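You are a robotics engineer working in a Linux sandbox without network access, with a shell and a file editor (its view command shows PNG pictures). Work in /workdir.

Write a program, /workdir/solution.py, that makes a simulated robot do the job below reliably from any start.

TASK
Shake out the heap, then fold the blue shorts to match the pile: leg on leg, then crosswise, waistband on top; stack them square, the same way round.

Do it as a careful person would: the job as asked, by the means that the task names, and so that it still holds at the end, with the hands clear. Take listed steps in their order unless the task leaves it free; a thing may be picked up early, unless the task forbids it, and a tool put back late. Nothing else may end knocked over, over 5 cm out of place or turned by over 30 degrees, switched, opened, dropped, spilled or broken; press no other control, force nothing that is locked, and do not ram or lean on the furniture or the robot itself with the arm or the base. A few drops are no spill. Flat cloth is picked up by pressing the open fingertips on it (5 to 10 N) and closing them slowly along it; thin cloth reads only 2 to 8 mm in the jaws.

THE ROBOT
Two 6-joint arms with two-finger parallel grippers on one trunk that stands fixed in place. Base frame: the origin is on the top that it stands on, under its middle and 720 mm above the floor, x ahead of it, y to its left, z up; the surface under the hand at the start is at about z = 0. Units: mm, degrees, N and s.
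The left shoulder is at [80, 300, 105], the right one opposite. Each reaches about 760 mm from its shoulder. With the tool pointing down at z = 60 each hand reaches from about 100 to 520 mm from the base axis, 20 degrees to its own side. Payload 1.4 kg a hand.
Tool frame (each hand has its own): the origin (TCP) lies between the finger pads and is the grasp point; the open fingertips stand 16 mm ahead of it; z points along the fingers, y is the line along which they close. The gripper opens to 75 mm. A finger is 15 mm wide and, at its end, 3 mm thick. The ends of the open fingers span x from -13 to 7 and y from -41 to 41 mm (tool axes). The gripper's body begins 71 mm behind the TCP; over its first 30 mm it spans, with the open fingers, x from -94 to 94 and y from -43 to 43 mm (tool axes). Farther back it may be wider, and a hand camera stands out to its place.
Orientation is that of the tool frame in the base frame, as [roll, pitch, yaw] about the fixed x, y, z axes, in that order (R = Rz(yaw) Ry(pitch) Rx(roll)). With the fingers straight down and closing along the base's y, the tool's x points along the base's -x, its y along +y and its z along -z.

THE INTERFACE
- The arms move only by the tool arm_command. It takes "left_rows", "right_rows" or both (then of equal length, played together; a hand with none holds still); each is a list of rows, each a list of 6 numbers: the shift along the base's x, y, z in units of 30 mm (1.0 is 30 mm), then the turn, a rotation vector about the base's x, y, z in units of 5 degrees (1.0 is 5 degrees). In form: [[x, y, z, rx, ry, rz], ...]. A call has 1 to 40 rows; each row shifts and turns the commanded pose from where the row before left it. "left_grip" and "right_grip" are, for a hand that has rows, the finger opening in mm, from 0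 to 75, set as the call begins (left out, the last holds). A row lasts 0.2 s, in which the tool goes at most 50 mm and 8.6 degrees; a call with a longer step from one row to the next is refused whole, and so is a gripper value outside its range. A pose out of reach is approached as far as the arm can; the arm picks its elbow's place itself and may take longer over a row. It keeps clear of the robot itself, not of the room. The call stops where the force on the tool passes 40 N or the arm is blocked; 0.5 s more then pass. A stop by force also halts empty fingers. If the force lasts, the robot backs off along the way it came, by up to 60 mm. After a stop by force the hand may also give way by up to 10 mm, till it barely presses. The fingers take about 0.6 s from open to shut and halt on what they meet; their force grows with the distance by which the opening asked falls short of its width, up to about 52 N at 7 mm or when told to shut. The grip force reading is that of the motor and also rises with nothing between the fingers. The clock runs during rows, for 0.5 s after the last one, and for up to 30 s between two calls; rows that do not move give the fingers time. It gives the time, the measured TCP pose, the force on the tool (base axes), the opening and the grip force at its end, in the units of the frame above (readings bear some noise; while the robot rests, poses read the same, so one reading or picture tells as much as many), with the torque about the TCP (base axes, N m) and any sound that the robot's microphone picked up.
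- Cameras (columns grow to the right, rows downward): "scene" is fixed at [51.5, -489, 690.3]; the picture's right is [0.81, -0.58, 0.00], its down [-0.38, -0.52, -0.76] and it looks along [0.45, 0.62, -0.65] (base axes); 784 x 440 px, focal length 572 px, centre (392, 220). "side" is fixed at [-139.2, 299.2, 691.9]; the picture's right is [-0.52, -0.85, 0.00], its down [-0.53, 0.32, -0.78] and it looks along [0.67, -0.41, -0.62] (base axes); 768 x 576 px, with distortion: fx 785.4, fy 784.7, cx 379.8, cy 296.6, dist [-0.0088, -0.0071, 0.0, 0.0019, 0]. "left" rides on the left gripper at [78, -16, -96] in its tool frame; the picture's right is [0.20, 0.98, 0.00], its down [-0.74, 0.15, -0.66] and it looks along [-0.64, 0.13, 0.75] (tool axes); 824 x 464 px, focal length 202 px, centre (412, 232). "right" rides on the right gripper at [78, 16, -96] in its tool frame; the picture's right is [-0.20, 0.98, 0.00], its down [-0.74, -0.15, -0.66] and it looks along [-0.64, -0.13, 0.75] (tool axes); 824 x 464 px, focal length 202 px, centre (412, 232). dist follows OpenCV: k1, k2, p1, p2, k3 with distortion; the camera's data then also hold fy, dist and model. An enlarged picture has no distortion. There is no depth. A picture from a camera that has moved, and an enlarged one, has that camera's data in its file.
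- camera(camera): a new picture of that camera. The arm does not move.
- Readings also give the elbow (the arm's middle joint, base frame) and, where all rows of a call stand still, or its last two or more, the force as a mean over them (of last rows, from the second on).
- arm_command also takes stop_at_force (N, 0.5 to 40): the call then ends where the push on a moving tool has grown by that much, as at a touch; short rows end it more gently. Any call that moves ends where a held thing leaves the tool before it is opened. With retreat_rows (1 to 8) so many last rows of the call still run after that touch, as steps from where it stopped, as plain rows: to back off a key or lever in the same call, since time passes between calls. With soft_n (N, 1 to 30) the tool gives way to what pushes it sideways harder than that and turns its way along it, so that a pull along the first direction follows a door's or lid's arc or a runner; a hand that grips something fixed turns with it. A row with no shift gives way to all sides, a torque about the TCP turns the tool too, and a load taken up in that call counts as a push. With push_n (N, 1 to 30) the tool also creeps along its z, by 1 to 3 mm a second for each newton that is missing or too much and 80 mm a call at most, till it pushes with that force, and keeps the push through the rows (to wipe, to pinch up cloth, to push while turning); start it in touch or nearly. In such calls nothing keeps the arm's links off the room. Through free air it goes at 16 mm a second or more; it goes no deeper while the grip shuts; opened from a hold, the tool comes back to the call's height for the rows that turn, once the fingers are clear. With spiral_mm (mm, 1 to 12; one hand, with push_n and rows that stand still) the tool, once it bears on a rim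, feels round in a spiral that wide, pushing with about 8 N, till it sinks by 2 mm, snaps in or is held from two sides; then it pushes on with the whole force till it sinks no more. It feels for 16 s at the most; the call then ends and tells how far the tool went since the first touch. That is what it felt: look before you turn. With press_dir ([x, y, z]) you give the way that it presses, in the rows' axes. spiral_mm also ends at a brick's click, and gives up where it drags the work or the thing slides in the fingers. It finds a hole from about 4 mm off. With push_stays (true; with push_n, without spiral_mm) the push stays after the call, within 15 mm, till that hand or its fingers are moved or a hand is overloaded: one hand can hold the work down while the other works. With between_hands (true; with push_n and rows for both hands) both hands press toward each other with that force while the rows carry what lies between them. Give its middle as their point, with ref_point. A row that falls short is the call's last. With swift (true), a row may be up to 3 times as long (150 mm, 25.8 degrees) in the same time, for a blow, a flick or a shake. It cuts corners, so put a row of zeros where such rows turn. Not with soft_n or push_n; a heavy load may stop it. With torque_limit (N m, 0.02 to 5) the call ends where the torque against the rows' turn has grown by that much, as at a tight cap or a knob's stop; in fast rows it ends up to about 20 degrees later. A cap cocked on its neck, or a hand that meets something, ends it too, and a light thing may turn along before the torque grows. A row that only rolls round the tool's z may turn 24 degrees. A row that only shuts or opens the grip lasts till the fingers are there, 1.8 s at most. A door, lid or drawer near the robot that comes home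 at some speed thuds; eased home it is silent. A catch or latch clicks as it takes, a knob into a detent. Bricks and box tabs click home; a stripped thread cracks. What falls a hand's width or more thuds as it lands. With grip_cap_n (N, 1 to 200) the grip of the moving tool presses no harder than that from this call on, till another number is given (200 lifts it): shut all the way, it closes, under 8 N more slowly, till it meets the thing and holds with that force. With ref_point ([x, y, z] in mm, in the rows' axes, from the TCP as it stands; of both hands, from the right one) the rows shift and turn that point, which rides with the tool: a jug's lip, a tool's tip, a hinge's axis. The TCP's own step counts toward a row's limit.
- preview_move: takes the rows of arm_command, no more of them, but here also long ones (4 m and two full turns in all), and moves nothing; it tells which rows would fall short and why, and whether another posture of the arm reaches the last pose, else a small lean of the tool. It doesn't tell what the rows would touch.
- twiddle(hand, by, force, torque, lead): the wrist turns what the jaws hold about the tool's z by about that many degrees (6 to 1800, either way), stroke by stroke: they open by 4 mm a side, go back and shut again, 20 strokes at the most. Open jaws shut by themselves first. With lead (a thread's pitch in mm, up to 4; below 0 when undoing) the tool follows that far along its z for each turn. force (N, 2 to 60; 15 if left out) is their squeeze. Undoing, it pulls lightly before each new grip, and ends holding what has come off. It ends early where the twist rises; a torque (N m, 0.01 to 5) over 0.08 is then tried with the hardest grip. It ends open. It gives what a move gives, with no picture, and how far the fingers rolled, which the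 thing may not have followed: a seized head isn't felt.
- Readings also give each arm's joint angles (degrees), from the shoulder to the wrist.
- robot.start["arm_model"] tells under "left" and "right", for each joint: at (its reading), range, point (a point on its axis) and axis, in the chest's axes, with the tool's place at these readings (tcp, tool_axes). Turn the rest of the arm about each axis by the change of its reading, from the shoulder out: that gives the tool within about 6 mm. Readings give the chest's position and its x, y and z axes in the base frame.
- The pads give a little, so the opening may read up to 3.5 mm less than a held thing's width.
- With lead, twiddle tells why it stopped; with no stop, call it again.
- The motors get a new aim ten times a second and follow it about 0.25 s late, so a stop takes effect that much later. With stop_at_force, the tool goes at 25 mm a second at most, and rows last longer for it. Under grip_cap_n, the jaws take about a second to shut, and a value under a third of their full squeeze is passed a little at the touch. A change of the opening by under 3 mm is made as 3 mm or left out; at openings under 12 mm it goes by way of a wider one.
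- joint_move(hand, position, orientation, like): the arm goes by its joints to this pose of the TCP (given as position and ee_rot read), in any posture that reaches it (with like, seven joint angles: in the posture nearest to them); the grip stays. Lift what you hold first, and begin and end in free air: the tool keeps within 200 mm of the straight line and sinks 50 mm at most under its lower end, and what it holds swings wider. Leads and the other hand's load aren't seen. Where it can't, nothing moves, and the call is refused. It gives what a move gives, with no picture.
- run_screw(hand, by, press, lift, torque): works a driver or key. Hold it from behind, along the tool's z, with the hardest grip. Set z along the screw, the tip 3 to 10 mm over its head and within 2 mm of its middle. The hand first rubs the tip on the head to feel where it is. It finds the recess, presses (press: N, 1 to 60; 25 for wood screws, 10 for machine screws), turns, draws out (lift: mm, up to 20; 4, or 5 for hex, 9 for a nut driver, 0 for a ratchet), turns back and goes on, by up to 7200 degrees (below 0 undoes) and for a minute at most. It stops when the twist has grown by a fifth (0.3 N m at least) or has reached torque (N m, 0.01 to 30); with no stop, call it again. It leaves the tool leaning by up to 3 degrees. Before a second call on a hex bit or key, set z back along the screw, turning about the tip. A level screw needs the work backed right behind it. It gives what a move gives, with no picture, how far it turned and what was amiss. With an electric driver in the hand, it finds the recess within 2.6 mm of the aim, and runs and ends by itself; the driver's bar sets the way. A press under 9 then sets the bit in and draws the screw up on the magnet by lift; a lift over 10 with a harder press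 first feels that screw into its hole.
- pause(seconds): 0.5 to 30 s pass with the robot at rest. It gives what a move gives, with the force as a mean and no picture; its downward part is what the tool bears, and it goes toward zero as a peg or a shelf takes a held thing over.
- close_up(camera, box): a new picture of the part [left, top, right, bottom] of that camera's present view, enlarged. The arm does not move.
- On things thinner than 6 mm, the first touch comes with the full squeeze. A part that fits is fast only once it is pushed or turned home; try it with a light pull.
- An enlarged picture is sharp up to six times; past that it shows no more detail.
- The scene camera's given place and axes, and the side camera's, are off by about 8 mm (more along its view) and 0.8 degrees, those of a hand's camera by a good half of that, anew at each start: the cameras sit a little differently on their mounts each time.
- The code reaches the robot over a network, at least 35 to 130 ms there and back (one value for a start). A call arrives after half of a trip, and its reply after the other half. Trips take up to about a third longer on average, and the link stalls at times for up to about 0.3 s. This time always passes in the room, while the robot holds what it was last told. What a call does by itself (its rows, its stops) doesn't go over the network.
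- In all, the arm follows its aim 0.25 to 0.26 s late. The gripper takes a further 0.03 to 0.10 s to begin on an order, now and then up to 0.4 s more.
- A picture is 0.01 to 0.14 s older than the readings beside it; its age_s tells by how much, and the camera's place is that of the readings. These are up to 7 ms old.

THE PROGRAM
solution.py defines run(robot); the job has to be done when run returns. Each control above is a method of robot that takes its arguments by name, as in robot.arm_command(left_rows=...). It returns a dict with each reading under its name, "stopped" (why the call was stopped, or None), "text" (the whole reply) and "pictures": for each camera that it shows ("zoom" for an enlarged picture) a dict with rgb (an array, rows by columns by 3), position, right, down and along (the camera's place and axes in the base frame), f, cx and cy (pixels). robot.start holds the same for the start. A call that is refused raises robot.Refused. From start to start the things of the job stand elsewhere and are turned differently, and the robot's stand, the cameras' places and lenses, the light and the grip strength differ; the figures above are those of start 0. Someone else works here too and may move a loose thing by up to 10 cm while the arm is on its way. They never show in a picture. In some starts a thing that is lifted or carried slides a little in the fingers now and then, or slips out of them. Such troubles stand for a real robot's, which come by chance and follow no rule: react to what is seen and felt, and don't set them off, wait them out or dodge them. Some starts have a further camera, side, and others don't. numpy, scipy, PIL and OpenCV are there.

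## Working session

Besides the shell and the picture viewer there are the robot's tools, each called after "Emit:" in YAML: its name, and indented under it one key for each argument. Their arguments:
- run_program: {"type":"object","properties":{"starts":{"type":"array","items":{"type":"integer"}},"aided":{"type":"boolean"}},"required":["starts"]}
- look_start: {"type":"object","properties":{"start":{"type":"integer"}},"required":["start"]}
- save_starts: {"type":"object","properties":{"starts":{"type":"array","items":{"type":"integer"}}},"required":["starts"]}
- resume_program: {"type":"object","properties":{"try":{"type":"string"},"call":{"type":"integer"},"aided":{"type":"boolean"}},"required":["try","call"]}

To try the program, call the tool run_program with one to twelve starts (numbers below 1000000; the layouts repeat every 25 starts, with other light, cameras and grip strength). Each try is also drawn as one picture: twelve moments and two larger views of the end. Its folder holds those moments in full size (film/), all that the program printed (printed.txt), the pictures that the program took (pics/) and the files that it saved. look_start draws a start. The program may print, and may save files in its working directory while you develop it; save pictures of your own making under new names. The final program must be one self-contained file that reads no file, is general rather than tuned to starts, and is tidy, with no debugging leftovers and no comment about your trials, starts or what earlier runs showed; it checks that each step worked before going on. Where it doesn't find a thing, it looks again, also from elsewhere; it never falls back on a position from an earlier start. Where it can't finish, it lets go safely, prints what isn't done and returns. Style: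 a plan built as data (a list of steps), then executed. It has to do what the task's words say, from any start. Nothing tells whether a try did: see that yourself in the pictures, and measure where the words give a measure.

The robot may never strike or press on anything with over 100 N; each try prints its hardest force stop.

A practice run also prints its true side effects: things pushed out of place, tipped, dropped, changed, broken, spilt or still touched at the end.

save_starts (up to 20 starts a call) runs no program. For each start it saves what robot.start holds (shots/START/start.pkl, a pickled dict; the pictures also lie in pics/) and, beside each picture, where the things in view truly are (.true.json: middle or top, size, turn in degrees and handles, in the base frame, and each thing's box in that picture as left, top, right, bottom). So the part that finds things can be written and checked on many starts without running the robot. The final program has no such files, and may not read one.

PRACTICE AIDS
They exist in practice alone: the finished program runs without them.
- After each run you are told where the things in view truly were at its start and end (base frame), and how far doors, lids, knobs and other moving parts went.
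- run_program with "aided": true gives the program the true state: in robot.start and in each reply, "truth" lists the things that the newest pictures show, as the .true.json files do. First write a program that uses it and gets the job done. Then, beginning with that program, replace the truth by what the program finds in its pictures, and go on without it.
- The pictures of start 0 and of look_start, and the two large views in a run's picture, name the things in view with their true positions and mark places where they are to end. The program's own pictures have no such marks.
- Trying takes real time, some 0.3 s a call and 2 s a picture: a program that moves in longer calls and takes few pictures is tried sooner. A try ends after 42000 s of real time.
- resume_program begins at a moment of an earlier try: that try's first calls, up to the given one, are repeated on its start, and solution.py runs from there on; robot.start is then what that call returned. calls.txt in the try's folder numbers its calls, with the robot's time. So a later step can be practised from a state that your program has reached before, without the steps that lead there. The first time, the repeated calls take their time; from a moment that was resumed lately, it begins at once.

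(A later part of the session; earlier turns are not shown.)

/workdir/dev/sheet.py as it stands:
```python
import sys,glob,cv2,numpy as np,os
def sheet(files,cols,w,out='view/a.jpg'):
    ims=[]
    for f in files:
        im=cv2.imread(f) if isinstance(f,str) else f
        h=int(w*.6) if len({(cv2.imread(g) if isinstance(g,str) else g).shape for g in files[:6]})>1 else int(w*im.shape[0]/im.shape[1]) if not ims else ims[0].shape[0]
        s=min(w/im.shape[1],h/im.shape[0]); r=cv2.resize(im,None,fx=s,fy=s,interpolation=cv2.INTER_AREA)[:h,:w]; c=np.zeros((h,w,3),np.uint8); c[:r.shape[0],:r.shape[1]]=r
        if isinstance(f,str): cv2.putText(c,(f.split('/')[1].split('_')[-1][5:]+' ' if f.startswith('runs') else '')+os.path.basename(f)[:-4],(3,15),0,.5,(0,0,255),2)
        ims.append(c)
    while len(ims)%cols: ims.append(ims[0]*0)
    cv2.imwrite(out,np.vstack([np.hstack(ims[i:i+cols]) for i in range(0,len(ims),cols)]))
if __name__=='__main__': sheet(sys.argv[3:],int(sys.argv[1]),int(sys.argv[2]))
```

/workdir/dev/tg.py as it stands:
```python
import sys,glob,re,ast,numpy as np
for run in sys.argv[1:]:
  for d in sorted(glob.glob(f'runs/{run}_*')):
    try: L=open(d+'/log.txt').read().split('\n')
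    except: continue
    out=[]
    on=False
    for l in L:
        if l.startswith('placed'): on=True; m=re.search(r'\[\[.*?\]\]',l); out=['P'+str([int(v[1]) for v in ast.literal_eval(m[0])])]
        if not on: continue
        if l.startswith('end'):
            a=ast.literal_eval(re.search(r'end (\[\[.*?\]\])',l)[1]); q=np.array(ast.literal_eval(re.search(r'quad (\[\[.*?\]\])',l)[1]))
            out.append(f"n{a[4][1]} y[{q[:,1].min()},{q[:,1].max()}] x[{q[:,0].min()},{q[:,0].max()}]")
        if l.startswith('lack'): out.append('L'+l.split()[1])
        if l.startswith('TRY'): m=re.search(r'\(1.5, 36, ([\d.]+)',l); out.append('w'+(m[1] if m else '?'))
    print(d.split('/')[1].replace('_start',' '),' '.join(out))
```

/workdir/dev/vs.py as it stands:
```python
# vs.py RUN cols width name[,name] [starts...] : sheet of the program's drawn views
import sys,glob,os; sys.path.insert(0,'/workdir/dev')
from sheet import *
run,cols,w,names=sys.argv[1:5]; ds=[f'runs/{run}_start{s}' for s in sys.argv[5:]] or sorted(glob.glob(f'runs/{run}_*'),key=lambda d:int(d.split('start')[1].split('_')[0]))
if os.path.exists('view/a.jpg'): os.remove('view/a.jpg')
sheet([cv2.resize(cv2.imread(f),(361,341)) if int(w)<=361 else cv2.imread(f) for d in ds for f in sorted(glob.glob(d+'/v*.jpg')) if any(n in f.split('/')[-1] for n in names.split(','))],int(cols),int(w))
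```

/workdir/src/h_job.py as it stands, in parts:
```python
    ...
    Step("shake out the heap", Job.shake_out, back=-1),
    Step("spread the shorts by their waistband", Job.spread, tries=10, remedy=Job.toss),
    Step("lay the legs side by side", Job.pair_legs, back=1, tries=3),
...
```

```bash
cd /workdir; mkdir -p old/src_043; cp src/*.py old/src_043/; python3 dev/tg.py 043 | grep -v "w? w?"; for s in 396 376 387 379; do echo == $s; grep -a "^span\|^TROUBLE\|^legs\|^TRY\|^pinch" runs/043_start$s/log.txt | sed 's/array//g; s/\.0//g; s/spread the shorts by their waistband//; s/\[\[.*\]\] //' | head -34 | cut -c1-130; done | head -120
```

```text
043 375 P[227, 40] n-8 y[-8,282] x[-5,264] L11 w2.4 n-9 y[-9,282] x[-5,264] L13 w2.4 n-8 y[-8,301] x[-5,264]
043 376 P[228, 49] n26 y[1,267] x[-17,250] L11 w2.6 n28 y[3,279] x[-17,247] L17 w1.9 n28 y[4,286] x[-18,253]
043 377 P[226, 45] n-9 y[-9,296] x[3,259] L9 n-9 y[-9,296] x[3,261]
043 378 P[218, 39] n-3 y[-7,272] x[10,279] L13 w2.2 n-3 y[-6,280] x[10,283] L13 w1.9 n-3 y[-6,290] x[10,285]
043 379 P[222, 48] n33 y[-4,282] x[-22,285] L-5 n33 y[-8,282] x[-22,292]
043 380 P[228, 32] n-21 y[-23,273] x[7,256] L15 w2.0 n-21 y[-23,273] x[7,255] L19 w2.0 n-21 y[-23,276] x[7,249]
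043 387 
043 394 P[225, 46] n-16 y[-17,256] x[1,270] L17 w2.2 n-16 y[-18,272] x[2,265] L13 w2.5 n-15 y[-17,298] x[2,269]
043 395 P[218, 43] n-9 y[-9,289] x[-10,268] L7 n-8 y[-8,289] x[-13,274]
043 396 
043 398 P[231, 37] n-6 y[-6,280] x[-9,268] L11 w1.8 n-6 y[-6,289] x[-9,265] L5 n-6 y[-6,289] x[-9,266]
043 399 P[222, 49] n-10 y[-21,301] x[-3,267] L1 n-10 y[-21,301] x[-3,276]
== 396
pinch 0 {0: (([275., 242.,   0.]), -46, -45)}
TRY 7 {0: (1.5, 38, 5.9, ([0.7, 9. , 4.3]))}
pinch 5.7 {1: (([284., 194.,   0.]), 0, -1)}
TRY 7 {1: (1.5, 50, 3, ([-2.6,  0.3,  7.2]))}
span 290 233
pinch 3.3 {0: (([234.,  69.,   0.]), -90, -89), 1: (([247., -65.,   0.]), 90, 90)}
TRY 7 {0: (1.9, 40, 4, ([  5.2, -10. ,  11.8])), 1: (1.9, 40, 0, ([-13.3,  -1.8,   6.4]))}
TRY 4 {1: (1.9, 40, 0, ([-9.8, -2.4,  5.1]))}
TRY 4 {1: (1.9, 40, 0, ([-7.2, -3.2,  3.5]))}
TROUBLE  the jaws did not catch all of the cloth
pinch 0.1 {0: (([213., 203.,   0.]), -90, -90), 1: (([267., -73.,   0.]), 90, 89)}
TRY 7 {0: (1.9, 40, 5.5, ([7.8, 0.4, 0.2])), 1: (1.9, 40, 0, ([-7.7, -5.8,  1.2]))}
TRY 4 {1: (1.9, 40, 0, ([-3.9, -6.1,  0.3]))}
TRY 4 {1: (1.9, 40, 0, ([-4.4, -6.3,  0.4]))}
TROUBLE  the jaws did not catch all of the cloth
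pinch 0.1 {0: (([229., 204.,   0.]), -90, -90), 1: (([281., -71.,   0.]), 90, 90)}
TRY 7 {0: (1.9, 40, 7.2, ([ 4.8,  1.1, -0.9])), 1: (1.9, 40, 0, ([-5.8, -3.5,  1. ]))}
TRY 4 {1: (1.9, 40, 0, ([ 0.6, -2.9,  0.8]))}
TRY 4 {1: (1.9, 40, 0, ([ 0.4, -3.2, -0.2]))}
TROUBLE  the jaws did not catch all of the cloth
pinch 0.2 {0: (([489., 234.,   0.]), 42, 42)}
TRY 7 {0: (1.5, 50, 3.2, ([19.7, -2.9,  2.4]))}
pinch 38.1 {0: (([199., 210.,   0.]), 135, 73), 1: (([268., 152.,   0.]), -27, -34)}
TRY 7 {0: (1.9, 40, 4.2, ([11.4, -4.6,  9.3])), 1: (1.9, 40, 5.7, ([ 0.8,  7.2, 18. ]))}
span 186 145
TROUBLE  the hands held only a part of the waistband
pinch 14.7 {0: (([168., 228.,   0.]), 90, 53), 1: (([223.,  63.,   0.]), 90, 90)}
TRY 7 {0: (1.9, 40, 4.8, ([ 4.4, -7.5,  9.2])), 1: (1.9, 40, 2.3, ([-7. , -5. ,  3.4]))}
span 239 222
TROUBLE  the hands held only a part of the waistband
pinch 2.5 {0: (([208., 108.,   0.]), -90, -89), 1: (([226., -49.,   0.]), 90, 90)}
TRY 7 {0: (1.9, 40, 2.9, ([18.9, -7. ,  9.2])), 1: (1.9, 40, 0, ([-11.1,  -3.4,   5.2]))}
TRY 4 {1: (1.9, 40, 0, ([-10.4,  -4.3,   4.4]))}
TRY 4 {1: (1.9, 40, 0, ([-7.1, -3.9,  3. ]))}
== 376
pinch 0.1 {0: (([259., 310.,   0.]), -55, -54)}
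TRY 7 {0: (1.5, 38, 4.8, ([5.1, 6.1, 2.8]))}
pinch 5.5 {1: (([238., 235.,   0.]), -19, -37)}
TRY 7 {1: (1.5, 50, 5.5, ([-3.2,  7.8,  5.4]))}
span 290 195
pinch 23.1 {0: (([166., 210.,   0.]), -90, -49), 1: (([180.,  20.,   0.]), 90, 78)}
TRY 7 {0: (1.9, 40, 6.3, ([-8.8, -2.9,  8.3])), 1: (1.9, 40, 2.2, ([7.3, 1.9, 7.3]))}
span 301 271
TROUBLE  the hands held only a part of the waistband
pinch 2.1 {0: (([193., 115.,   0.]), -90, -89), 1: (([200., -50.,   0.]), 90, 90)}
TRY 7 {0: (1.9, 40, 4.4, ([ 8.2, -5.2,  5.8])), 1: (1.9, 40, 4.4, ([11. , -0.5,  4.3]))}
span 228 181
TROUBLE  the hands held only a part of the waistband
pinch 0.4 {0: (([204., 281.,   0.]), -90, -86), 1: (([177.,  15.,   0.]), 90, 90)}
TRY 7 {0: (1.9, 40, 5.9, ([10. ,  2.1,  4. ])), 1: (1.9, 40, 3, ([ 8.9, -4.1,  4.8]))}
span 339 300
TROUBLE  the hands held only a part of the waistband
pinch 3.3 {0: (([198., 104.,   0.]), -90, -91), 1: (([205., -31.,   0.]), 90, 86)}
TRY 7 {0: (1.9, 40, 4.8, ([14.9, -7.5,  6. ])), 1: (1.9, 40, 3.3, ([5.8, 0.6, 5.4]))}
span 200 159
TROUBLE  the hands held only a part of the waistband
pinch 3.5 {0: (([192., 131.,   0.]), -90, -90), 1: (([183.,  21.,   0.]), 90, 89)}
TRY 7 {0: (1.9, 40, 4.8, ([12.4, -5.7,  5.6])), 1: (1.9, 40, 3.3, ([10. ,  4.3,  6.5]))}
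span 172 130
TROUBLE  the hands held only a part of the waistband
pinch 3 {0: (([202., 161.,   0.]), -90, -91), 1: (([195.,  35.,   0.]), 90, 86)}
TRY 7 {0: (1.9, 40, 4.4, ([ 6.6, -4.1,  4.6])), 1: (1.9, 40, 4.1, ([11.8,  6.8,  6.5]))}
span 184 138
TROUBLE  the arms were stopped (stopped in row 2 (left hand): the arm was blocked (hand on the other arm); the commanded pose is n
pinch 3.1 {0: (([172., 160.,   0.]), -90, -98), 1: (([173.,   0.,   0.]), 90, 88)}
TRY 7 {0: (1.9, 40, 4.1, ([8.7, 0.4, 3.9])), 1: (1.9, 40, 3.7, ([13.2,  5. ,  5.8]))}
span 223 177
TROUBLE  the hands held only a part of the waistband
pinch 1 {0: (([190., 210.,   0.]), -90, -90), 1: (([173.,  14.,   0.]), 90, 90)}
== 387
pinch 0 {0: (([319., 128.,   0.]), -25, -25)}
TRY 7 {0: (1.5, 38, 4.9, ([-4.4, 10.1,  2.2]))}
pinch 0.3 {1: (([342.,  55.,   0.]), 17, 14)}
TRY 7 {1: (1.5, 50, 2.5, ([-7.4,  2.5,  4.6]))}
span 290 251
pinch 0.1 {0: (([229., 169.,   0.]), -90, -90), 1: (([ 212., -120.,    0.]), 90, 90)}
TRY 7 {0: (1.9, 40, 2.9, ([-3.9,  0.3, -0. ])), 1: (1.9, 40, 3.1, ([10.6,  2.5,  3.1]))}
span 397 355
span 397 354
legs [151. 235.]
TROUBLE  a leg lies doubled over
pinch 3 {0: (([180., 227.,   0.]), -90, -103), 1: (([ 168., -115.,    0.]), 90, 90)}
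TRY 7 {0: (1.9, 40, 2.5, ([ 2.9, -2.1,  0.5])), 1: (1.9, 40, 4, ([12.8,  0.7,  3.4]))}
span 405 361
TROUBLE  row 2 steps farther than a row can; nothing moved
pinch 1167.5 {0: (([218., 240.,   0.]), 90, 69), 1: (([229., 218.,   0.]), 90, 64)}
TROUBLE  the cloth is out of reach
pinch 1167.5 {0: (([218., 240.,   0.]), 90, 69), 1: (([229., 218.,   0.]), 90, 64)}
TROUBLE  the cloth is out of reach
pinch 1167.5 {0: (([218., 240.,   0.]), 90, 69), 1: (([229., 218.,   0.]), 90, 64)}
TROUBLE  the cloth is out of reach
pinch 3.2 {0: (([627., 285.,   0.]), 33, 29)}
TRY 7 {0: (1.5, 50, 2.3, ([-6.1,  3.6, -0.4]))}
pinch 275.8 {0: (([123., 125.,   0.]), -53, -43), 1: (([171.,  71.,   0.]), -57, -54)}
TROUBLE  the cloth is out of reach
pinch 275.8 {0: (([123., 125.,   0.]), -53, -43), 1: (([171.,  71.,   0.]), -57, -54)}
TROUBLE  the cloth is out of reach
pinch 275.8 {0: (([123., 125.,   0.]), -53, -43), 1: (([171.,  71.,   0.]), -57, -54)}
TROUBLE  the cloth is out of reach
pinch 275.8 {0: (([123., 125.,   0.]), -53, -43), 1: (([171.,  71.,   0.]), -57, -54)}
TROUBLE  the cloth is out of reach
pinch 2.8 {1: (([516.,  43.,   0.]), 0, 3)}
TRY 7 {1: (1.5, 50, 4.5, ([ 6. ,  1.5, 11.5]))}
TROUBLE  the arms were stopped (stopped in row 2 (right hand): the arm was blocked; the commanded pose is now the measured one)
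== 379
pinch 0 {0: (([320., 151.,   0.]), -40, -40)}
TRY 7 {0: (1.5, 38, 4.5, ([-1.3,  7.8,  2.9]))}
pinch 0.4 {1: (([324.,  73.,   0.]), 2, -2)}
TRY 7 {1: (1.5, 50, 2.8, ([-4.9,  1.7,  3.9]))}
span 290 243
pinch 0.1 {0: (([188., 154.,   0.]), -90, -91), 1: (([ 203., -131.,    0.]), 90, 89)}
TRY 7 {0: (1.9, 40, 3.5, ([8.8, 1.4, 1.7])), 1: (1.9, 40, 1.8, ([8.2, 3.1, 3.2]))}
TRY 4 {1: (1.9, 40, 1.8, ([15.3,  2.4,  2.3]))}
TRY 4 {1: (1.9, 40, 1.8, ([18.5,  2.8,  2. ]))}
TROUBLE  the jaws did not catch all of the cloth
pinch 0 {0: (([195., 155.,   0.]), -90, -89), 1: (([ 221., -139.,    0.]), 90, 89)}
TRY 7 {0: (1.9, 40, 3.8, ([4.1, 3.1, 1.5])), 1: (1.9, 40, 3.5, ([3.8, 0.4, 2.3]))}
span 406 355
span 406 358
```

```bash
cd /workdir; python3 dev/vs.py 043 5 288 heap,first 396 376 387
```

```text
(no output)
```

View /workdir/view/a.jpg

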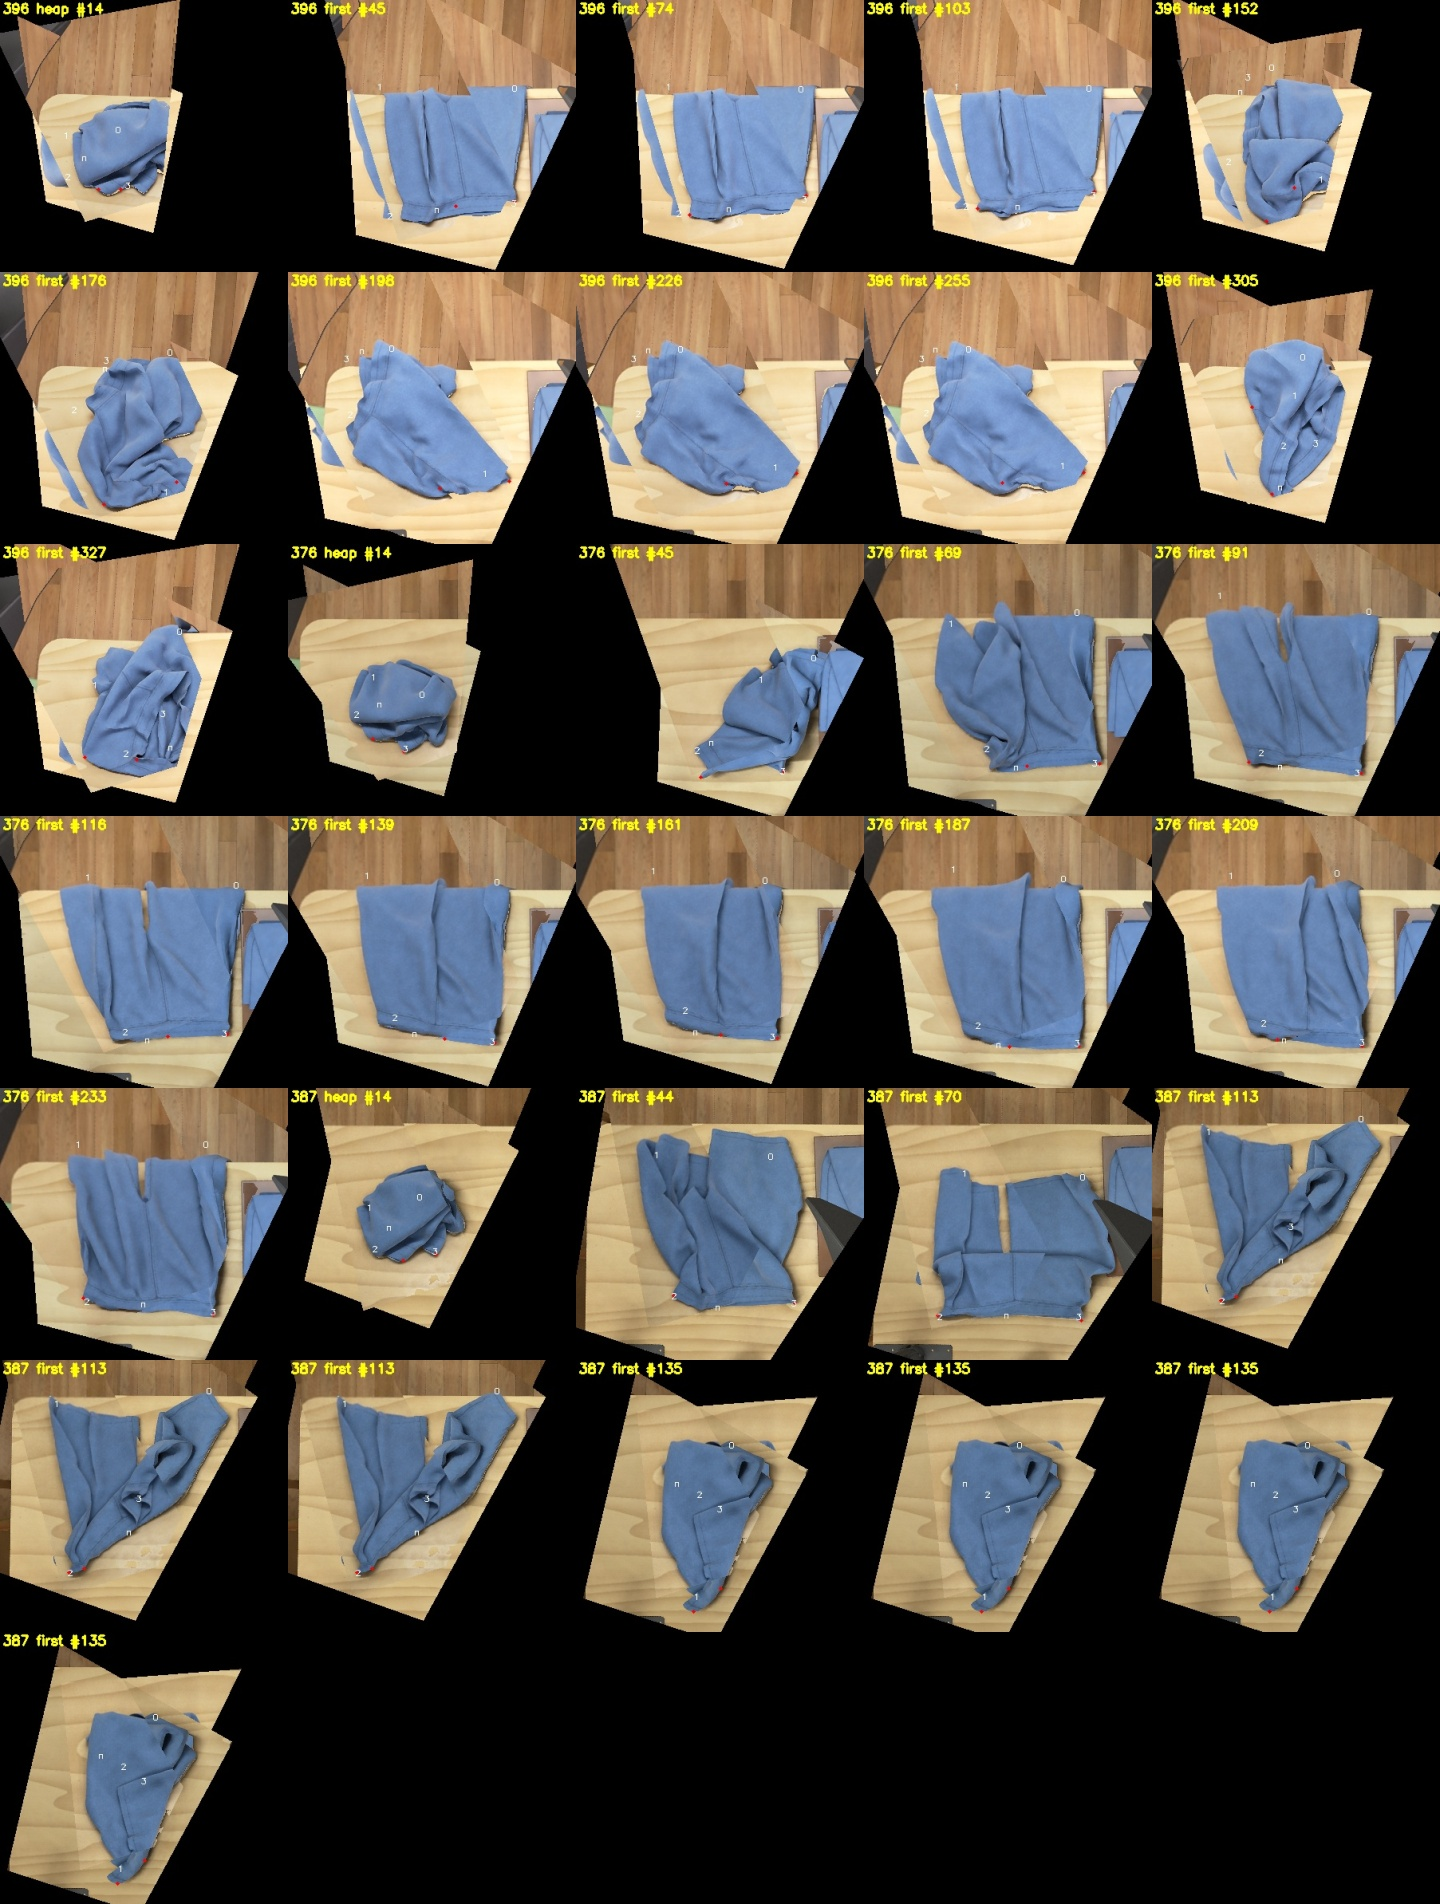

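```bash
cd /workdir; ls; wc -l src/*.py; cat src/a_head.py src/b_arms.py
```

```text
V.txt
dev
old
pics
runs
shots
solution.py
src
start0
view
   58 src/a_head.py
  337 src/b_arms.py
  168 src/c_pics.py
  127 src/d_cal.py
   67 src/e_eyes.py
  175 src/f_shapes.py
  163 src/g_hands.py
  408 src/h_job.py
 1503 total
"""Shake out a heap of shorts, fold them like those on the pile and stack them there.

Lengths are in mm and angles in degrees, in the robot's base frame. Hands are numbered:
0 is the left one and 1 the right one.
"""
import itertools
import re
from dataclasses import dataclass, replace

import cv2
import numpy as np
from scipy.spatial.distance import cdist
from scipy.spatial.transform import Rotation

HANDS = ("left", "right")
UP = np.array([0.0, 0.0, 1.0])


class Trouble(Exception):
    """A step did not work."""


def unit(v):
    v = np.asarray(v, float)
    return v / np.maximum(np.linalg.norm(v, axis=-1, keepdims=True), 1e-9)


def norm(v):
    return np.linalg.norm(v, axis=-1)


def wrap(angle):
    return (angle + 180) % 360 - 180


def heading(v):
    return np.degrees(np.arctan2(v[..., 1], v[..., 0]))


def along(angle):
    return np.stack([np.cos(np.radians(angle)), np.sin(np.radians(angle))], -1)


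def at(point, z):
    return np.array([point[0], point[1], z], float)


def spin(axis, angle):
    """Rotation matrices about the x (0), y (1) or z (2) axis."""
    c, s = np.cos(np.radians(angle)), np.sin(np.radians(angle))
    i, j = (axis + 1) % 3, (axis + 2) % 3
    turn = np.zeros(np.shape(angle) + (3, 3))
    turn[..., axis, axis] = 1
    turn[..., i, i] = turn[..., j, j] = c
    turn[..., j, i], turn[..., i, j] = s, -s
    return turn


# ---------------------------------------------------------------------------- the arms' geometry

BASES = np.array([[60.0, 300.0, 105.0], [60.0, -300.0, 105.0]])
JOINT_LOW = np.array([-145.0, -84.0, 30.0, -20.0, -55.0, -115.0])
JOINT_HIGH = np.array([145.0, 114.0, 170.0, 85.0, 55.0, 115.0])
JOINT_SPRING = np.radians([80.0, 80.0, 80.0, 10.0, 10.0, 10.0]) * 1000  # N mm a degree
FINGERTIP = 16.0
PARKED = np.array([[30, -10, 80, 80, 0, 0], [-30, -10, 80, 80, 0, 0]], float)
# Balls that wrap an arm: twelve along its links, then those of the hand in tool axes.
HAND_BALLS = np.array([[[-40, 30, -75], [-40, -30, -75], [-25, 30, -35], [-25, -30, -35],
                        [0, 30, 5], [0, -30, 5], [25, -8 * side, -90], [78, -16 * side, -96],
                        [-75, 0, -90]] for side in (1, -1)], float)
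BALL_RADII = np.array([45, 45, 35, 35, 58, 60, 48, 35, 40, 35, 54, 35,
                       35, 35, 20, 20, 10, 10, 12, 22, 20], float)
OFF_THE_TABLE = [4, 8, 9, 12, 13, 19, 20]


def skeleton(q):
    """Fingertip places, tool axes and ball centres for joint angles of shape (..., 2, 6)."""
    axes = spin(2, q[..., 0])
    shoulder = BASES + 20 * axes[..., 0]
    elbow = shoulder + 264 * (axes @ spin(1, q[..., 1]))[..., 2]
    wrist = elbow + 252.25 * (axes @ spin(1, q[..., 1] + q[..., 2] - 13.76))[..., 2]
    axes = axes @ spin(1, q[..., 1:4].sum(-1))
    knuckle = wrist + 74 * axes[..., 2]
    motor = knuckle - 50 * axes[..., 0]
    axes = axes @ spin(0, q[..., 4]) @ spin(2, q[..., 5])
    tcp = knuckle + 166.2 * axes[..., 2] + 43.95 * axes[..., 0]
    links = [0 * tcp + BASES - 70 * UP]
    links += [shoulder + (elbow - shoulder) * t for t in (0, 1 / 3, 2 / 3)]
    links += [elbow + (wrist - elbow) * t for t in (0, 0.25, 0.5, 0.75, 1)]
    links += [knuckle, motor, knuckle + 50 * axes[..., 2]]
    hand = tcp[..., None, :] + HAND_BALLS @ np.swapaxes(axes, -1, -2)
    return tcp + FINGERTIP * axes[..., 2], axes, np.concatenate([np.stack(links, -2), hand], -2)


class Body:
    """The arms as they truly stand, their joints being off from the readings by these errors.

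    The readings are zeroed so that they nearly give the hands' true places in the home posture.
    """

    def __init__(self, home, errors=0.0):
        self.home, self.errors = home, errors
        self.shift = 0.85 * (skeleton(home)[0] - skeleton(home + errors)[0])

    def __call__(self, q):
        tips, axes, balls = skeleton(q + self.errors)
        return tips + self.shift, axes, balls + self.shift[..., None, :]


def facing(axes):
    """The way a hand faces, away from its camera, once it is swung to point straight down."""
    return np.degrees(np.arctan2(-axes[..., 1, 0] - axes[..., 0, 1],
                                 axes[..., 1, 1] - axes[..., 0, 0]))


@dataclass
class Aim:
    """A place for the fingertips, and how the hand should stand there as far as it can."""
    point: np.ndarray
    yaw: float             # the way it faces; the jaws close across that
    level: float = 0.0     # 1 where the jaws may slant no more than the lean asks
    lean: tuple = (0, 0)   # the level part of the way that the fingers point


class Planner:
    """Finds joint angles for both arms that keep clear of the robot, the table and the pile."""

    def __init__(self, body):
        self.body = body
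        # Middle, radius and height of what stands on the table; at first the arms' own plates.
        self.bumps = [(base[:2], 110, 25) for base in BASES]

    def misfit(self, q, aims, near):
        """What is wrong with postures (n, 2, 6): the faults, and what is only less good."""
        tips, axes, balls = self.body(q)
        # The robot guards itself by the readings, so the arms are kept clear by those too.
        both = np.array([balls, skeleton(q)[2]])
        apart = norm(both[:, :, 0, 3:, None] - both[:, :, 1, None, 3:]).min(0)
        apart -= BALL_RADII[3:, None] + BALL_RADII[3:]
        own = norm(both[..., 9:, None, :] - both[..., None, :4, :]).min(0)
        own -= BALL_RADII[9:, None] + BALL_RADII[:4]
        pole = norm(both[..., :2]).min(0) - BALL_RADII
        out = ((balls[:, :, 9] - BASES)[..., :2] * along(q[..., 0])).sum(-1)
        body = balls[:, :, OFF_THE_TABLE]
        height = body[..., 2] - BALL_RADII[OFF_THE_TABLE]
        for middle, radius, top in self.bumps:
            height = height - top * np.clip((radius + 60 - norm(body[..., :2] - middle)) / 60, 0, 1)
        angles = np.array([q, q + self.body.errors])
        hinges = [3 * (JOINT_LOW - angles.min(0)), 3 * (angles.max(0) - JOINT_HIGH),
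                  0.3 * (38 - apart.min(1)), 0.3 * (38 - apart.min(2)), 0.3 * (38 - own.min(3)),
                  0.3 * (90 - pole), 38 - out, 0.05 * (75 - out), 0.5 * (16 - height)]
        faults = [np.maximum(h, 0).reshape(len(q), -1) for h in hinges]
        wishes = []
        for h in (0, 1):
            aim = aims.get(h)
            wishes.append((q[:, h] - near[h]) * (0.01 if aim else 0.1))
            if aim:
                slant = axes[:, h, None, :, 1] @ at(aim.lean, -1)
                faults += [tips[:, h] - aim.point, 40 * aim.level * slant]
                wishes += [2.5 * (axes[:, h, :, 2] - unit(at(aim.lean, -1))), q[:, h, 4:5] / 50,
                           (1.2 + 4 * aim.level) * (along(facing(axes[:, h])) - along(aim.yaw))]
        return np.hstack(faults), np.hstack(wishes)

    def solve(self, q, aims, near=None, rounds=8):
        """The best posture for the aims, from q on; a hand with no aim stays at near."""
        near = q if near is None else near
        probes = np.vstack([np.zeros(12), 0.02 * np.eye(12)]).reshape(13, 2, 6)
        for _ in range(rounds):
            r = np.hstack(self.misfit(q + probes, aims, near))
            slope = (r[1:] - r[0]) / 0.02
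            steps = [np.linalg.solve(slope @ slope.T + d * np.eye(12), -slope @ r[0])
                     for d in (0.001, 0.005, 0.03, 0.3, 5.0)]
            trials = q + np.reshape(steps, (-1, 2, 6))
            mend = np.linalg.solve(slope @ slope.T + 0.3 * np.eye(12), slope)
            mends = np.hstack(self.misfit(trials, aims, near)) @ mend.T
            trials = np.concatenate([trials, trials - mends.reshape(-1, 2, 6), [q]])
            costs = (np.hstack(self.misfit(trials, aims, near)) ** 2).sum(1)
            q = trials[costs.argmin()]
            if costs[-1] - costs.min() < 0.003:
                break
        return q

    def cost(self, q, aims):
        faults, wishes = self.misfit(q[None], aims, q)
        return (faults ** 2).sum(), (wishes ** 2).sum()

    def afresh(self, q, aims, tilt=0.0):
        """Like solve, but from where each aimed hand would stand alone, tilted outward so far."""
        guess = q.copy()
        for h, aim in aims.items():
            out, alone = aim.point[:2] - BASES[h, :2], PARKED.copy()
            far = np.clip(norm(out), 200, 600)
            roll = np.clip(wrap(heading(out) - aim.yaw), -110, 110)
            alone[h] = [heading(out), far / 6 - 25, 130 - far / 7, 70, 0, roll]
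            lean = np.add(aim.lean, np.tan(np.radians(tilt)) * unit(out))
            guess[h] = self.solve(alone, {h: replace(aim, lean=lean)})[h]
        return self.solve(guess, aims, rounds=25)


# ---------------------------------------------------------------------------- moving the arms

SENSES = np.array([[-1, 1, 1, 1, -1, -1], [1, 1, 1, 1, 1, 1]])  # of the joints' readings
ZEROS = np.array([0, 0, 0, 0, 90, 0])
ADRIFT = 1.3  # a free hand with more lag than this has a command other than reckoned
SHORTFALL = re.compile(r"(left|right) hand .*?row (\d+).*?short by ([\d.]+) mm and ([\d.]+) deg")


def eased(length, step):
    """Fractions of a way, one for each row, that start and end gently."""
    count = int(np.ceil(1.3 * length / step)) + 1
    t = np.arange(1, count + 1) / count
    return 0.4 * t + 0.6 * t * t * (3 - 2 * t)


class Arms:
    """Plays joint paths as rows, and makes up for the give in the joints."""

    def __init__(self, robot):
        self.robot, self.reading = robot, robot.start
        self.q = self.measured()      # where the arms are meant to be
        self.bias = np.zeros((2, 6))  # what is added to that in the commands
        self.sent = self.measured()   # where the commands stand
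        self.unsure = set()           # the hands for which that is only a guess
        self.planner = Planner(Body(self.q))

    @property
    def body(self):
        return self.planner.body

    def measured(self):
        angles = np.array([self.reading[name + "_joint angles"] for name in HANDS])
        return (np.delete(angles, 2, axis=1) - ZEROS) * SENSES

    def tips(self):
        return self.body(self.measured())[0]

    def width(self, h):
        return self.reading[HANDS[h] + "_grip_width"]

    def strain(self, hands=(0, 1)):
        return max(norm(self.reading[HANDS[h] + "_wrist_force"]) for h in hands)

    def aim(self, h):
        tips, axes, _ = self.body(self.q)
        return Aim(tips[h], facing(axes[h]))

    @staticmethod
    def rows(path):
        tips, axes, _ = skeleton(np.array(path))
        shifts = np.diff(tips - FINGERTIP * axes[..., 2], axis=0)
        turns = Rotation.from_matrix((axes[1:] @ np.swapaxes(axes[:-1], -1, -2)).reshape(-1, 3, 3))
        return np.dstack([shifts / 30, turns.as_rotvec(degrees=True).reshape(-1, 2, 3) / 5])

    @staticmethod
    def size(rows):
        """How long rows are, 1 being the longest plain row."""
        return np.maximum(norm(rows[..., :3]) / 1.63, norm(rows[..., 3:]) / 1.68).max(-1)

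    def lag(self):
        """How far each hand is from its command, as a row's shift plus its turn."""
        return norm(self.rows([self.sent, self.measured()]).reshape(2, 2, 3)).sum(1) + 1e-6

    def play(self, path, grips=None, bias=None, swift=False, **options):
        """Goes through the postures, one a row, while the bias fades to the one given."""
        bias = self.bias if bias is None else bias
        ahead = list(path + np.linspace(self.bias, bias, len(path) + 1)[1:])
        options.update({HANDS[h] + "_grip": width for h, width in (grips or {}).items()})
        self.q, self.bias, stops = path[-1], bias, 0
        while ahead:
            way, goals = [self.sent], [0]
            for i, q in enumerate(ahead):
                parts = int(self.size(self.rows([way[-1], q]))[0] / (2.7 if swift else 0.9)) + 1
                way += list(np.linspace(way[-1], q, parts + 1)[1:])
                goals += [i] * parts
            reached = goals[self.send(way[:41], options)]
            if not self.reading["stopped"]:
                ahead = ahead[reached + 1:]
                continue
            # An arm that only trailed too far behind is led on from where it has got to.
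            self.sent, self.unsure = self.measured(), {0, 1}
            ahead, swift, stops = ahead[reached:], False, stops + 1
            if stops > 2 or "blocked" not in self.reading["stopped"] or self.strain() > 15:
                self.q, self.bias = self.measured(), np.zeros((2, 6))
                raise Trouble(f"the arms were stopped ({self.reading['stopped']})")

    def send(self, way, options):
        """Makes one call of a way; gives the number of rows that it ran."""
        rows = self.rows(way)
        call = {name + "_rows": rows[:, h].tolist() for h, name in enumerate(HANDS)}
        if self.size(rows).max() > 1:
            call["swift"] = True
        self.reading = self.robot.arm_command(**call, **options)
        misses = SHORTFALL.findall(self.reading["text"])
        count = min((int(miss[1]) for miss in misses), default=len(rows))
        self.sent = way[count].copy()
        for name, _, mm, degrees in misses:
            h, short = HANDS.index(name), float(mm) / 30 + float(degrees) / 5
            self.sent[h] += (self.measured() - self.sent)[h] * short / max(short, self.lag()[h])
            self.unsure.add(h)
        return count

    def anchor(self, h):
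        """Sets a free hand's command outright, as rows can only shift it."""
        tips, axes, _ = skeleton(self.q)
        try:
            self.reading = self.robot.joint_move(
                hand=HANDS[h], position=(tips[h] - FINGERTIP * axes[h, :, 2]).tolist(),
                orientation=Rotation.from_matrix(axes[h]).as_euler("xyz", degrees=True).tolist(),
                like=np.insert(self.q[h] * SENSES[h] + ZEROS, 2, 0).tolist())
        except self.robot.Refused:
            log("anchor refused")
            self.sent[h] = self.measured()[h]
            self.wait()
        else:
            self.sent[h] = self.q[h]
            self.unsure.discard(h)
        log("anchor", h, self.lag().round(2))

    def wait(self, rows=1, grips=None, **options):
        self.play([self.q] * rows, grips, **options)

    def travel(self, goal, grips=None, clear=130):
        """Takes empty hands to a posture, keeping the fingertips high on the way."""
        start = self.q

        def postures(t, lead):
            shares = t[:, None] + np.outer(t * (1 - t), [lead, -lead])
            return start + (goal - start) * shares[..., None]

        # One arm goes ahead of the other where that keeps them farther apart.
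        fine = np.linspace(0, 1, 21)
        lead = min((0, 0.5, -0.5, 1, -1), key=lambda lead: 30 * abs(lead) + (
            self.planner.misfit(postures(fine, lead), {}, start)[0] ** 2).sum())
        ends = self.body(np.array([start, goal]))[0]
        path = []
        for q in postures(eased(self.size(self.rows(postures(fine, lead))).sum(), 2.0), lead)[:-1]:
            tips, axes, _ = self.body(q)
            least = np.minimum(clear, (ends[..., 2] + 1.5 * norm((tips - ends)[..., :2])).min(0))
            aims = {h: Aim(at(tips[h], least[h]), facing(axes[h]), lean=axes[h, :2, 2])
                    for h in (0, 1) if tips[h, 2] < least[h] - 1}
            path.append(self.planner.solve(q, aims))
        self.play(path + [goal], grips, np.zeros((2, 6)), swift=True)
        for h in grips or ():
            if h in self.unsure or self.lag()[h] > ADRIFT:
                log("adrift", h, self.lag().round(2))
                self.anchor(h)

    def route(self, stops, step, q=None):
        """Postures that take the fingertips straight from stop to stop, each {hand: Aim}."""
        q = near = self.q if q is None else q
        tips, axes, _ = self.body(q)
        hands = list(stops[0])
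        first = {h: replace(stops[0][h], point=tips[h], yaw=facing(axes[h])) for h in hands}
        table = np.array([[np.r_[s[h].point, s[h].yaw, s[h].level, s[h].lean] for h in hands]
                          for s in [first] + stops])
        table[..., 3] = np.unwrap(table[..., 3], period=360, axis=0)
        legs = np.diff(table, axis=0)
        marks = np.r_[0, np.cumsum((norm(legs[..., :3]) + abs(legs[..., 3])).max(1) + 1e-6)]
        path = []
        for mark in eased(marks[-1], step) * marks[-1]:
            row = np.apply_along_axis(lambda v: np.interp(mark, marks, v), 0, table)
            aims = {h: Aim(v[:3], v[3], v[4] ** 4, v[5:]) for h, v in zip(hands, row)}
            near = np.array([q[h] if h in aims else near[h] for h in (0, 1)])
            q = self.planner.solve(q, aims, near)
            path.append(q)
        return path

    def carry(self, stops, step=40, grips=None, keep_bias=False):
        bias = self.bias.copy()
        if not keep_bias:
            bias[list(stops[0])] = 0
        self.play(self.route(stops, step), grips, bias, swift=step > 40)

    def settle(self, hands, within=2.5, tries=3):
        """Leads the commands on until the hands have got to where they are meant to be."""
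        for _ in range(tries):
            lag = self.q - self.measured()
            off = norm(self.tips() - self.body(self.q)[0]) + abs(lag[:, 3:5]).max(1)
            late = [h for h in hands if off[h] > within + 1]
            if not late or self.strain(hands) > 12:
                return
            bias = self.bias.copy()
            bias[late] = np.clip(bias + lag, -6, 6)[late]
            self.play([self.q], bias=bias)

    def press(self, aims, force):
        """Sets the fingertips down, leading each joint on by what gives a push straight down."""
        path = self.route([aims], 15)
        nudged = path[-1] + np.eye(6)[:, None, :] * 0.1
        rise = (self.body(nudged)[0] - self.body(path[-1])[0])[..., 2].T / np.radians(0.1)
        bias = self.bias.copy()
        bias[list(aims)] -= (force * rise / JOINT_SPRING)[list(aims)]
        self.play(path + path[-1:], bias=bias)
```

```bash
cd /workdir; cat src/g_hands.py
```

```text
# ---------------------------------------------------------------------------- handling cloth

@dataclass
class Pinch:
    point: np.ndarray
    ridge: float           # heading of the ridge that the jaws are to raise
    opening: float
    roll: float = 0.0      # by how much the wrist will have to roll afterwards
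    lean: tuple = (0, 0)
    drift: tuple = (0, 0)  # how far the hand moves while the jaws shut
    least: float = 1.5     # what the jaws read with all the layers; 0 to only hold them down
    either_way: bool = True  # whether the hand may also face the other way along the ridge


def from_outside(edge, outward, depth, opening):
    """A pinch so far inside an edge, with the hand leaning out to spare what lies behind it."""
    return Pinch(edge - depth * outward, heading(outward), opening, lean=-0.33 * outward)


def moved(aims, shift):
    return {h: replace(aim, point=aim.point + shift) for h, aim in aims.items()}


def drawn_back(aims, height):
    return {h: replace(aim, point=aim.point - height * at(aim.lean, -1)) for h, aim in aims.items()}


class Hands:
    """Pinches, carries, shakes and lets go of cloth."""

    def __init__(self, arms, eyes):
        self.arms, self.eyes, self.planner = arms, eyes, arms.planner
        self.held = {}    # for each hand that holds cloth, where it took it
        self.twist = {}   # each hand's yaw against the line from the right hand to the left one
        self.lifts = 0    # how often the cloth has been taken up to be carried
        self.misses = [0, 0]     # how many pinches in a row each hand has missed, two at the most
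        self.last = np.zeros(2)  # where it was last let go
        self.doubted = None      # its outline before it seemed to have moved

    def stance(self, pinches, z):
        """The cost, the posture and the aims of the best way to make these pinches."""
        kept = {h: self.arms.aim(h) for h in self.held if h not in pinches}
        rest = np.array([self.arms.q[h] if h in kept else PARKED[h] for h in (0, 1)])
        ways, turns = [], [(0, 180) if p.either_way else (0,) for p in pinches.values()]
        for tilt, *flips in itertools.product((0, 35), *turns):
            aims = {h: Aim(at(p.point, z), wrap(p.ridge + flip), 1, p.lean)
                    for (h, p), flip in zip(pinches.items(), flips)}
            q = self.planner.solve(self.planner.afresh(rest, aims, tilt), {**aims, **kept}, rest)
            faults, wishes = self.planner.cost(q, aims)
            rolls = sum((max(0, abs(q[h, 5] + p.roll) - 90) / 15) ** 2 for h, p in pinches.items())
            ways.append((5 * faults + wishes + rolls, q, aims, kept))
        return min(ways, key=lambda way: way[0])

    def pinch(self, view, pinches, lift=40):
        arms = self.arms
        cost, q, aims, kept = self.stance(pinches, view.z - 3)
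        log("pinch", round(cost, 1), q.round().tolist(), {h: (a.point.round(), round(a.yaw), round(facing(arms.body(q)[1][h]))) for h, a in aims.items()})
        if cost > 150:
            raise Trouble("the cloth is out of reach")
        arms.travel(self.planner.solve(q, {**kept, **drawn_back(aims, 55)}),
                    {h: float(p.opening) for h, p in pinches.items()})
        if not kept:
            self.check_place(view, pinches)
        arms.carry([{**kept, **drawn_back(aims, 25)}], 25, keep_bias=True)
        arms.settle(aims, 2, 2)
        offs = [arms.tips()[h] - aim.point for h, aim in drawn_back(aims, 25).items()]
        log("offs", np.round(offs).tolist())
        if (np.abs(offs) > [20, 20, 40]).any():
            raise Trouble("a hand did not get to the cloth")
        thin, hovering = aims, arms.bias
        for force in (7, 4, 4):
            arms.press(thin, force)
            self.shut({h: pinches[h] for h in thin if pinches[h].least}, aims)
            log("TRY", force, {h: (pinches[h].least, round(pinches[h].opening), arms.width(h), arms.tips()[h] - aims[h].point) for h in thin})
            thin = {h: aims[h] for h in thin if arms.width(h) < pinches[h].least}
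            if not thin:
                break
            arms.wait(1, {h: float(pinches[h].opening) for h in thin})
        self.held.update({h: arms.tips()[h, :2] for h in aims})
        self.misses = [min(n + (h in thin), 2) if thin else 0 for h, n in enumerate(self.misses)]
        if thin:
            arms.bias = hovering
            self.release()
            raise Trouble("the jaws did not catch all of the cloth")
        lifted = {h: replace(aims[h], point=at(self.held[h], view.z + lift))
                  for h in aims if pinches[h].least}
        self.twist = {h: arms.aim(h).yaw - heading(np.subtract(*arms.tips())) for h in (0, 1)}
        self.lifts += lift > 30
        self.carry([{**kept, **lifted}], 30)

    def check_place(self, view, pinches):
        """Sees from close by that the cloth has not moved, unless a second look has shown that."""
        before = self.doubted is not None and filled(view.grid, self.doubted)
        self.doubted = None
        if (view.cloth ^ before).sum() > 0.07 * view.cloth.sum():
            if any(bared(self.eyes.take(h), view, p.point) > 1200 for h, p in pinches.items()):
                self.doubted = view.outline
                raise Trouble("the cloth no longer lies where it was seen")

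    def shut(self, pinches, aims):
        """Shuts the jaws slowly along the cloth, then squeezes it.

        Only under a cap do the jaws follow up as thick cloth gives, so the cap is lifted last.
        """
        arms, grips = self.arms, dict.fromkeys(pinches, 0)
        goal = {h: replace(aims[h], point=aims[h].point + at(p.drift, 0))
                for h, p in pinches.items() if np.any(p.drift)}
        arms.play(arms.route([goal], 5) if goal else [arms.q], grips, grip_cap_n=25)
        for cap in (45, 200):
            arms.wait(1, grips, grip_cap_n=cap)

    def check(self):
        for h in self.held:
            if not 0.8 < self.arms.width(h) < 40:
                raise Trouble(f"the {HANDS[h]} hand holds no cloth")

    def carry(self, stops, step=40):
        self.arms.carry(stops, step)
        self.check()

    def span(self):
        return norm(np.subtract(*self.arms.tips()))

    def both(self, middle, span, angle=90.0, lean=(0, 0)):
        """Aims for both hands, the left one lying at that heading from the right one."""
        half = at(along(angle) * span / 2, 0)
        return {h: Aim(middle + side * half, self.twist[h] + angle, lean=lean)
                for h, side in enumerate((1, -1))}

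    def shake(self, aims, times, stroke):
        top = self.arms.q
        low = self.planner.solve(top, moved(aims, stroke), rounds=15)
        self.arms.play([low, low, top, top] * times, swift=True)
        self.check()

    def release(self, opening=45, strokes=None):
        """Opens the jaws and lifts them, after a stroke that smooths out what they gathered."""
        aims, self.held = {h: self.arms.aim(h) for h in self.held}, {}
        if aims:
            self.last = np.mean([aim.point[:2] for aim in aims.values()], 0)
            self.arms.wait(1, dict.fromkeys(aims, opening))
            for h, stroke in enumerate(strokes or []):
                aims[h].point = aims[h].point + stroke
            self.arms.carry([aims, moved(aims, 65 * UP)], keep_bias=True)

    def lower(self):
        """Brings what is held straight down, and lets go of it."""
        aims = {h: self.arms.aim(h) for h in self.held}
        if aims:
            self.arms.carry([{h: replace(aim, point=at(aim.point, min(aim.point[2], 70)))
                              for h, aim in aims.items()}], 30)
        self.release()

    def pat(self, point, z):
        """Presses lightly on cloth at that height, with the hand that gets there best."""
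        ways = [self.stance({h: Pinch(point, heading(point - BASES[h, :2]), 40)}, z)
                for h in (0, 1)]
        cost, q, aims, _ = min(ways, key=lambda way: way[0])
        if cost > 150:
            raise Trouble("the cloth is out of reach")
        self.arms.travel(self.planner.solve(q, moved(aims, 70 * UP)), dict.fromkeys(aims, 40), 170)
        self.arms.press(aims, 4)
        self.arms.carry([moved(aims, 80 * UP)], keep_bias=True)
```

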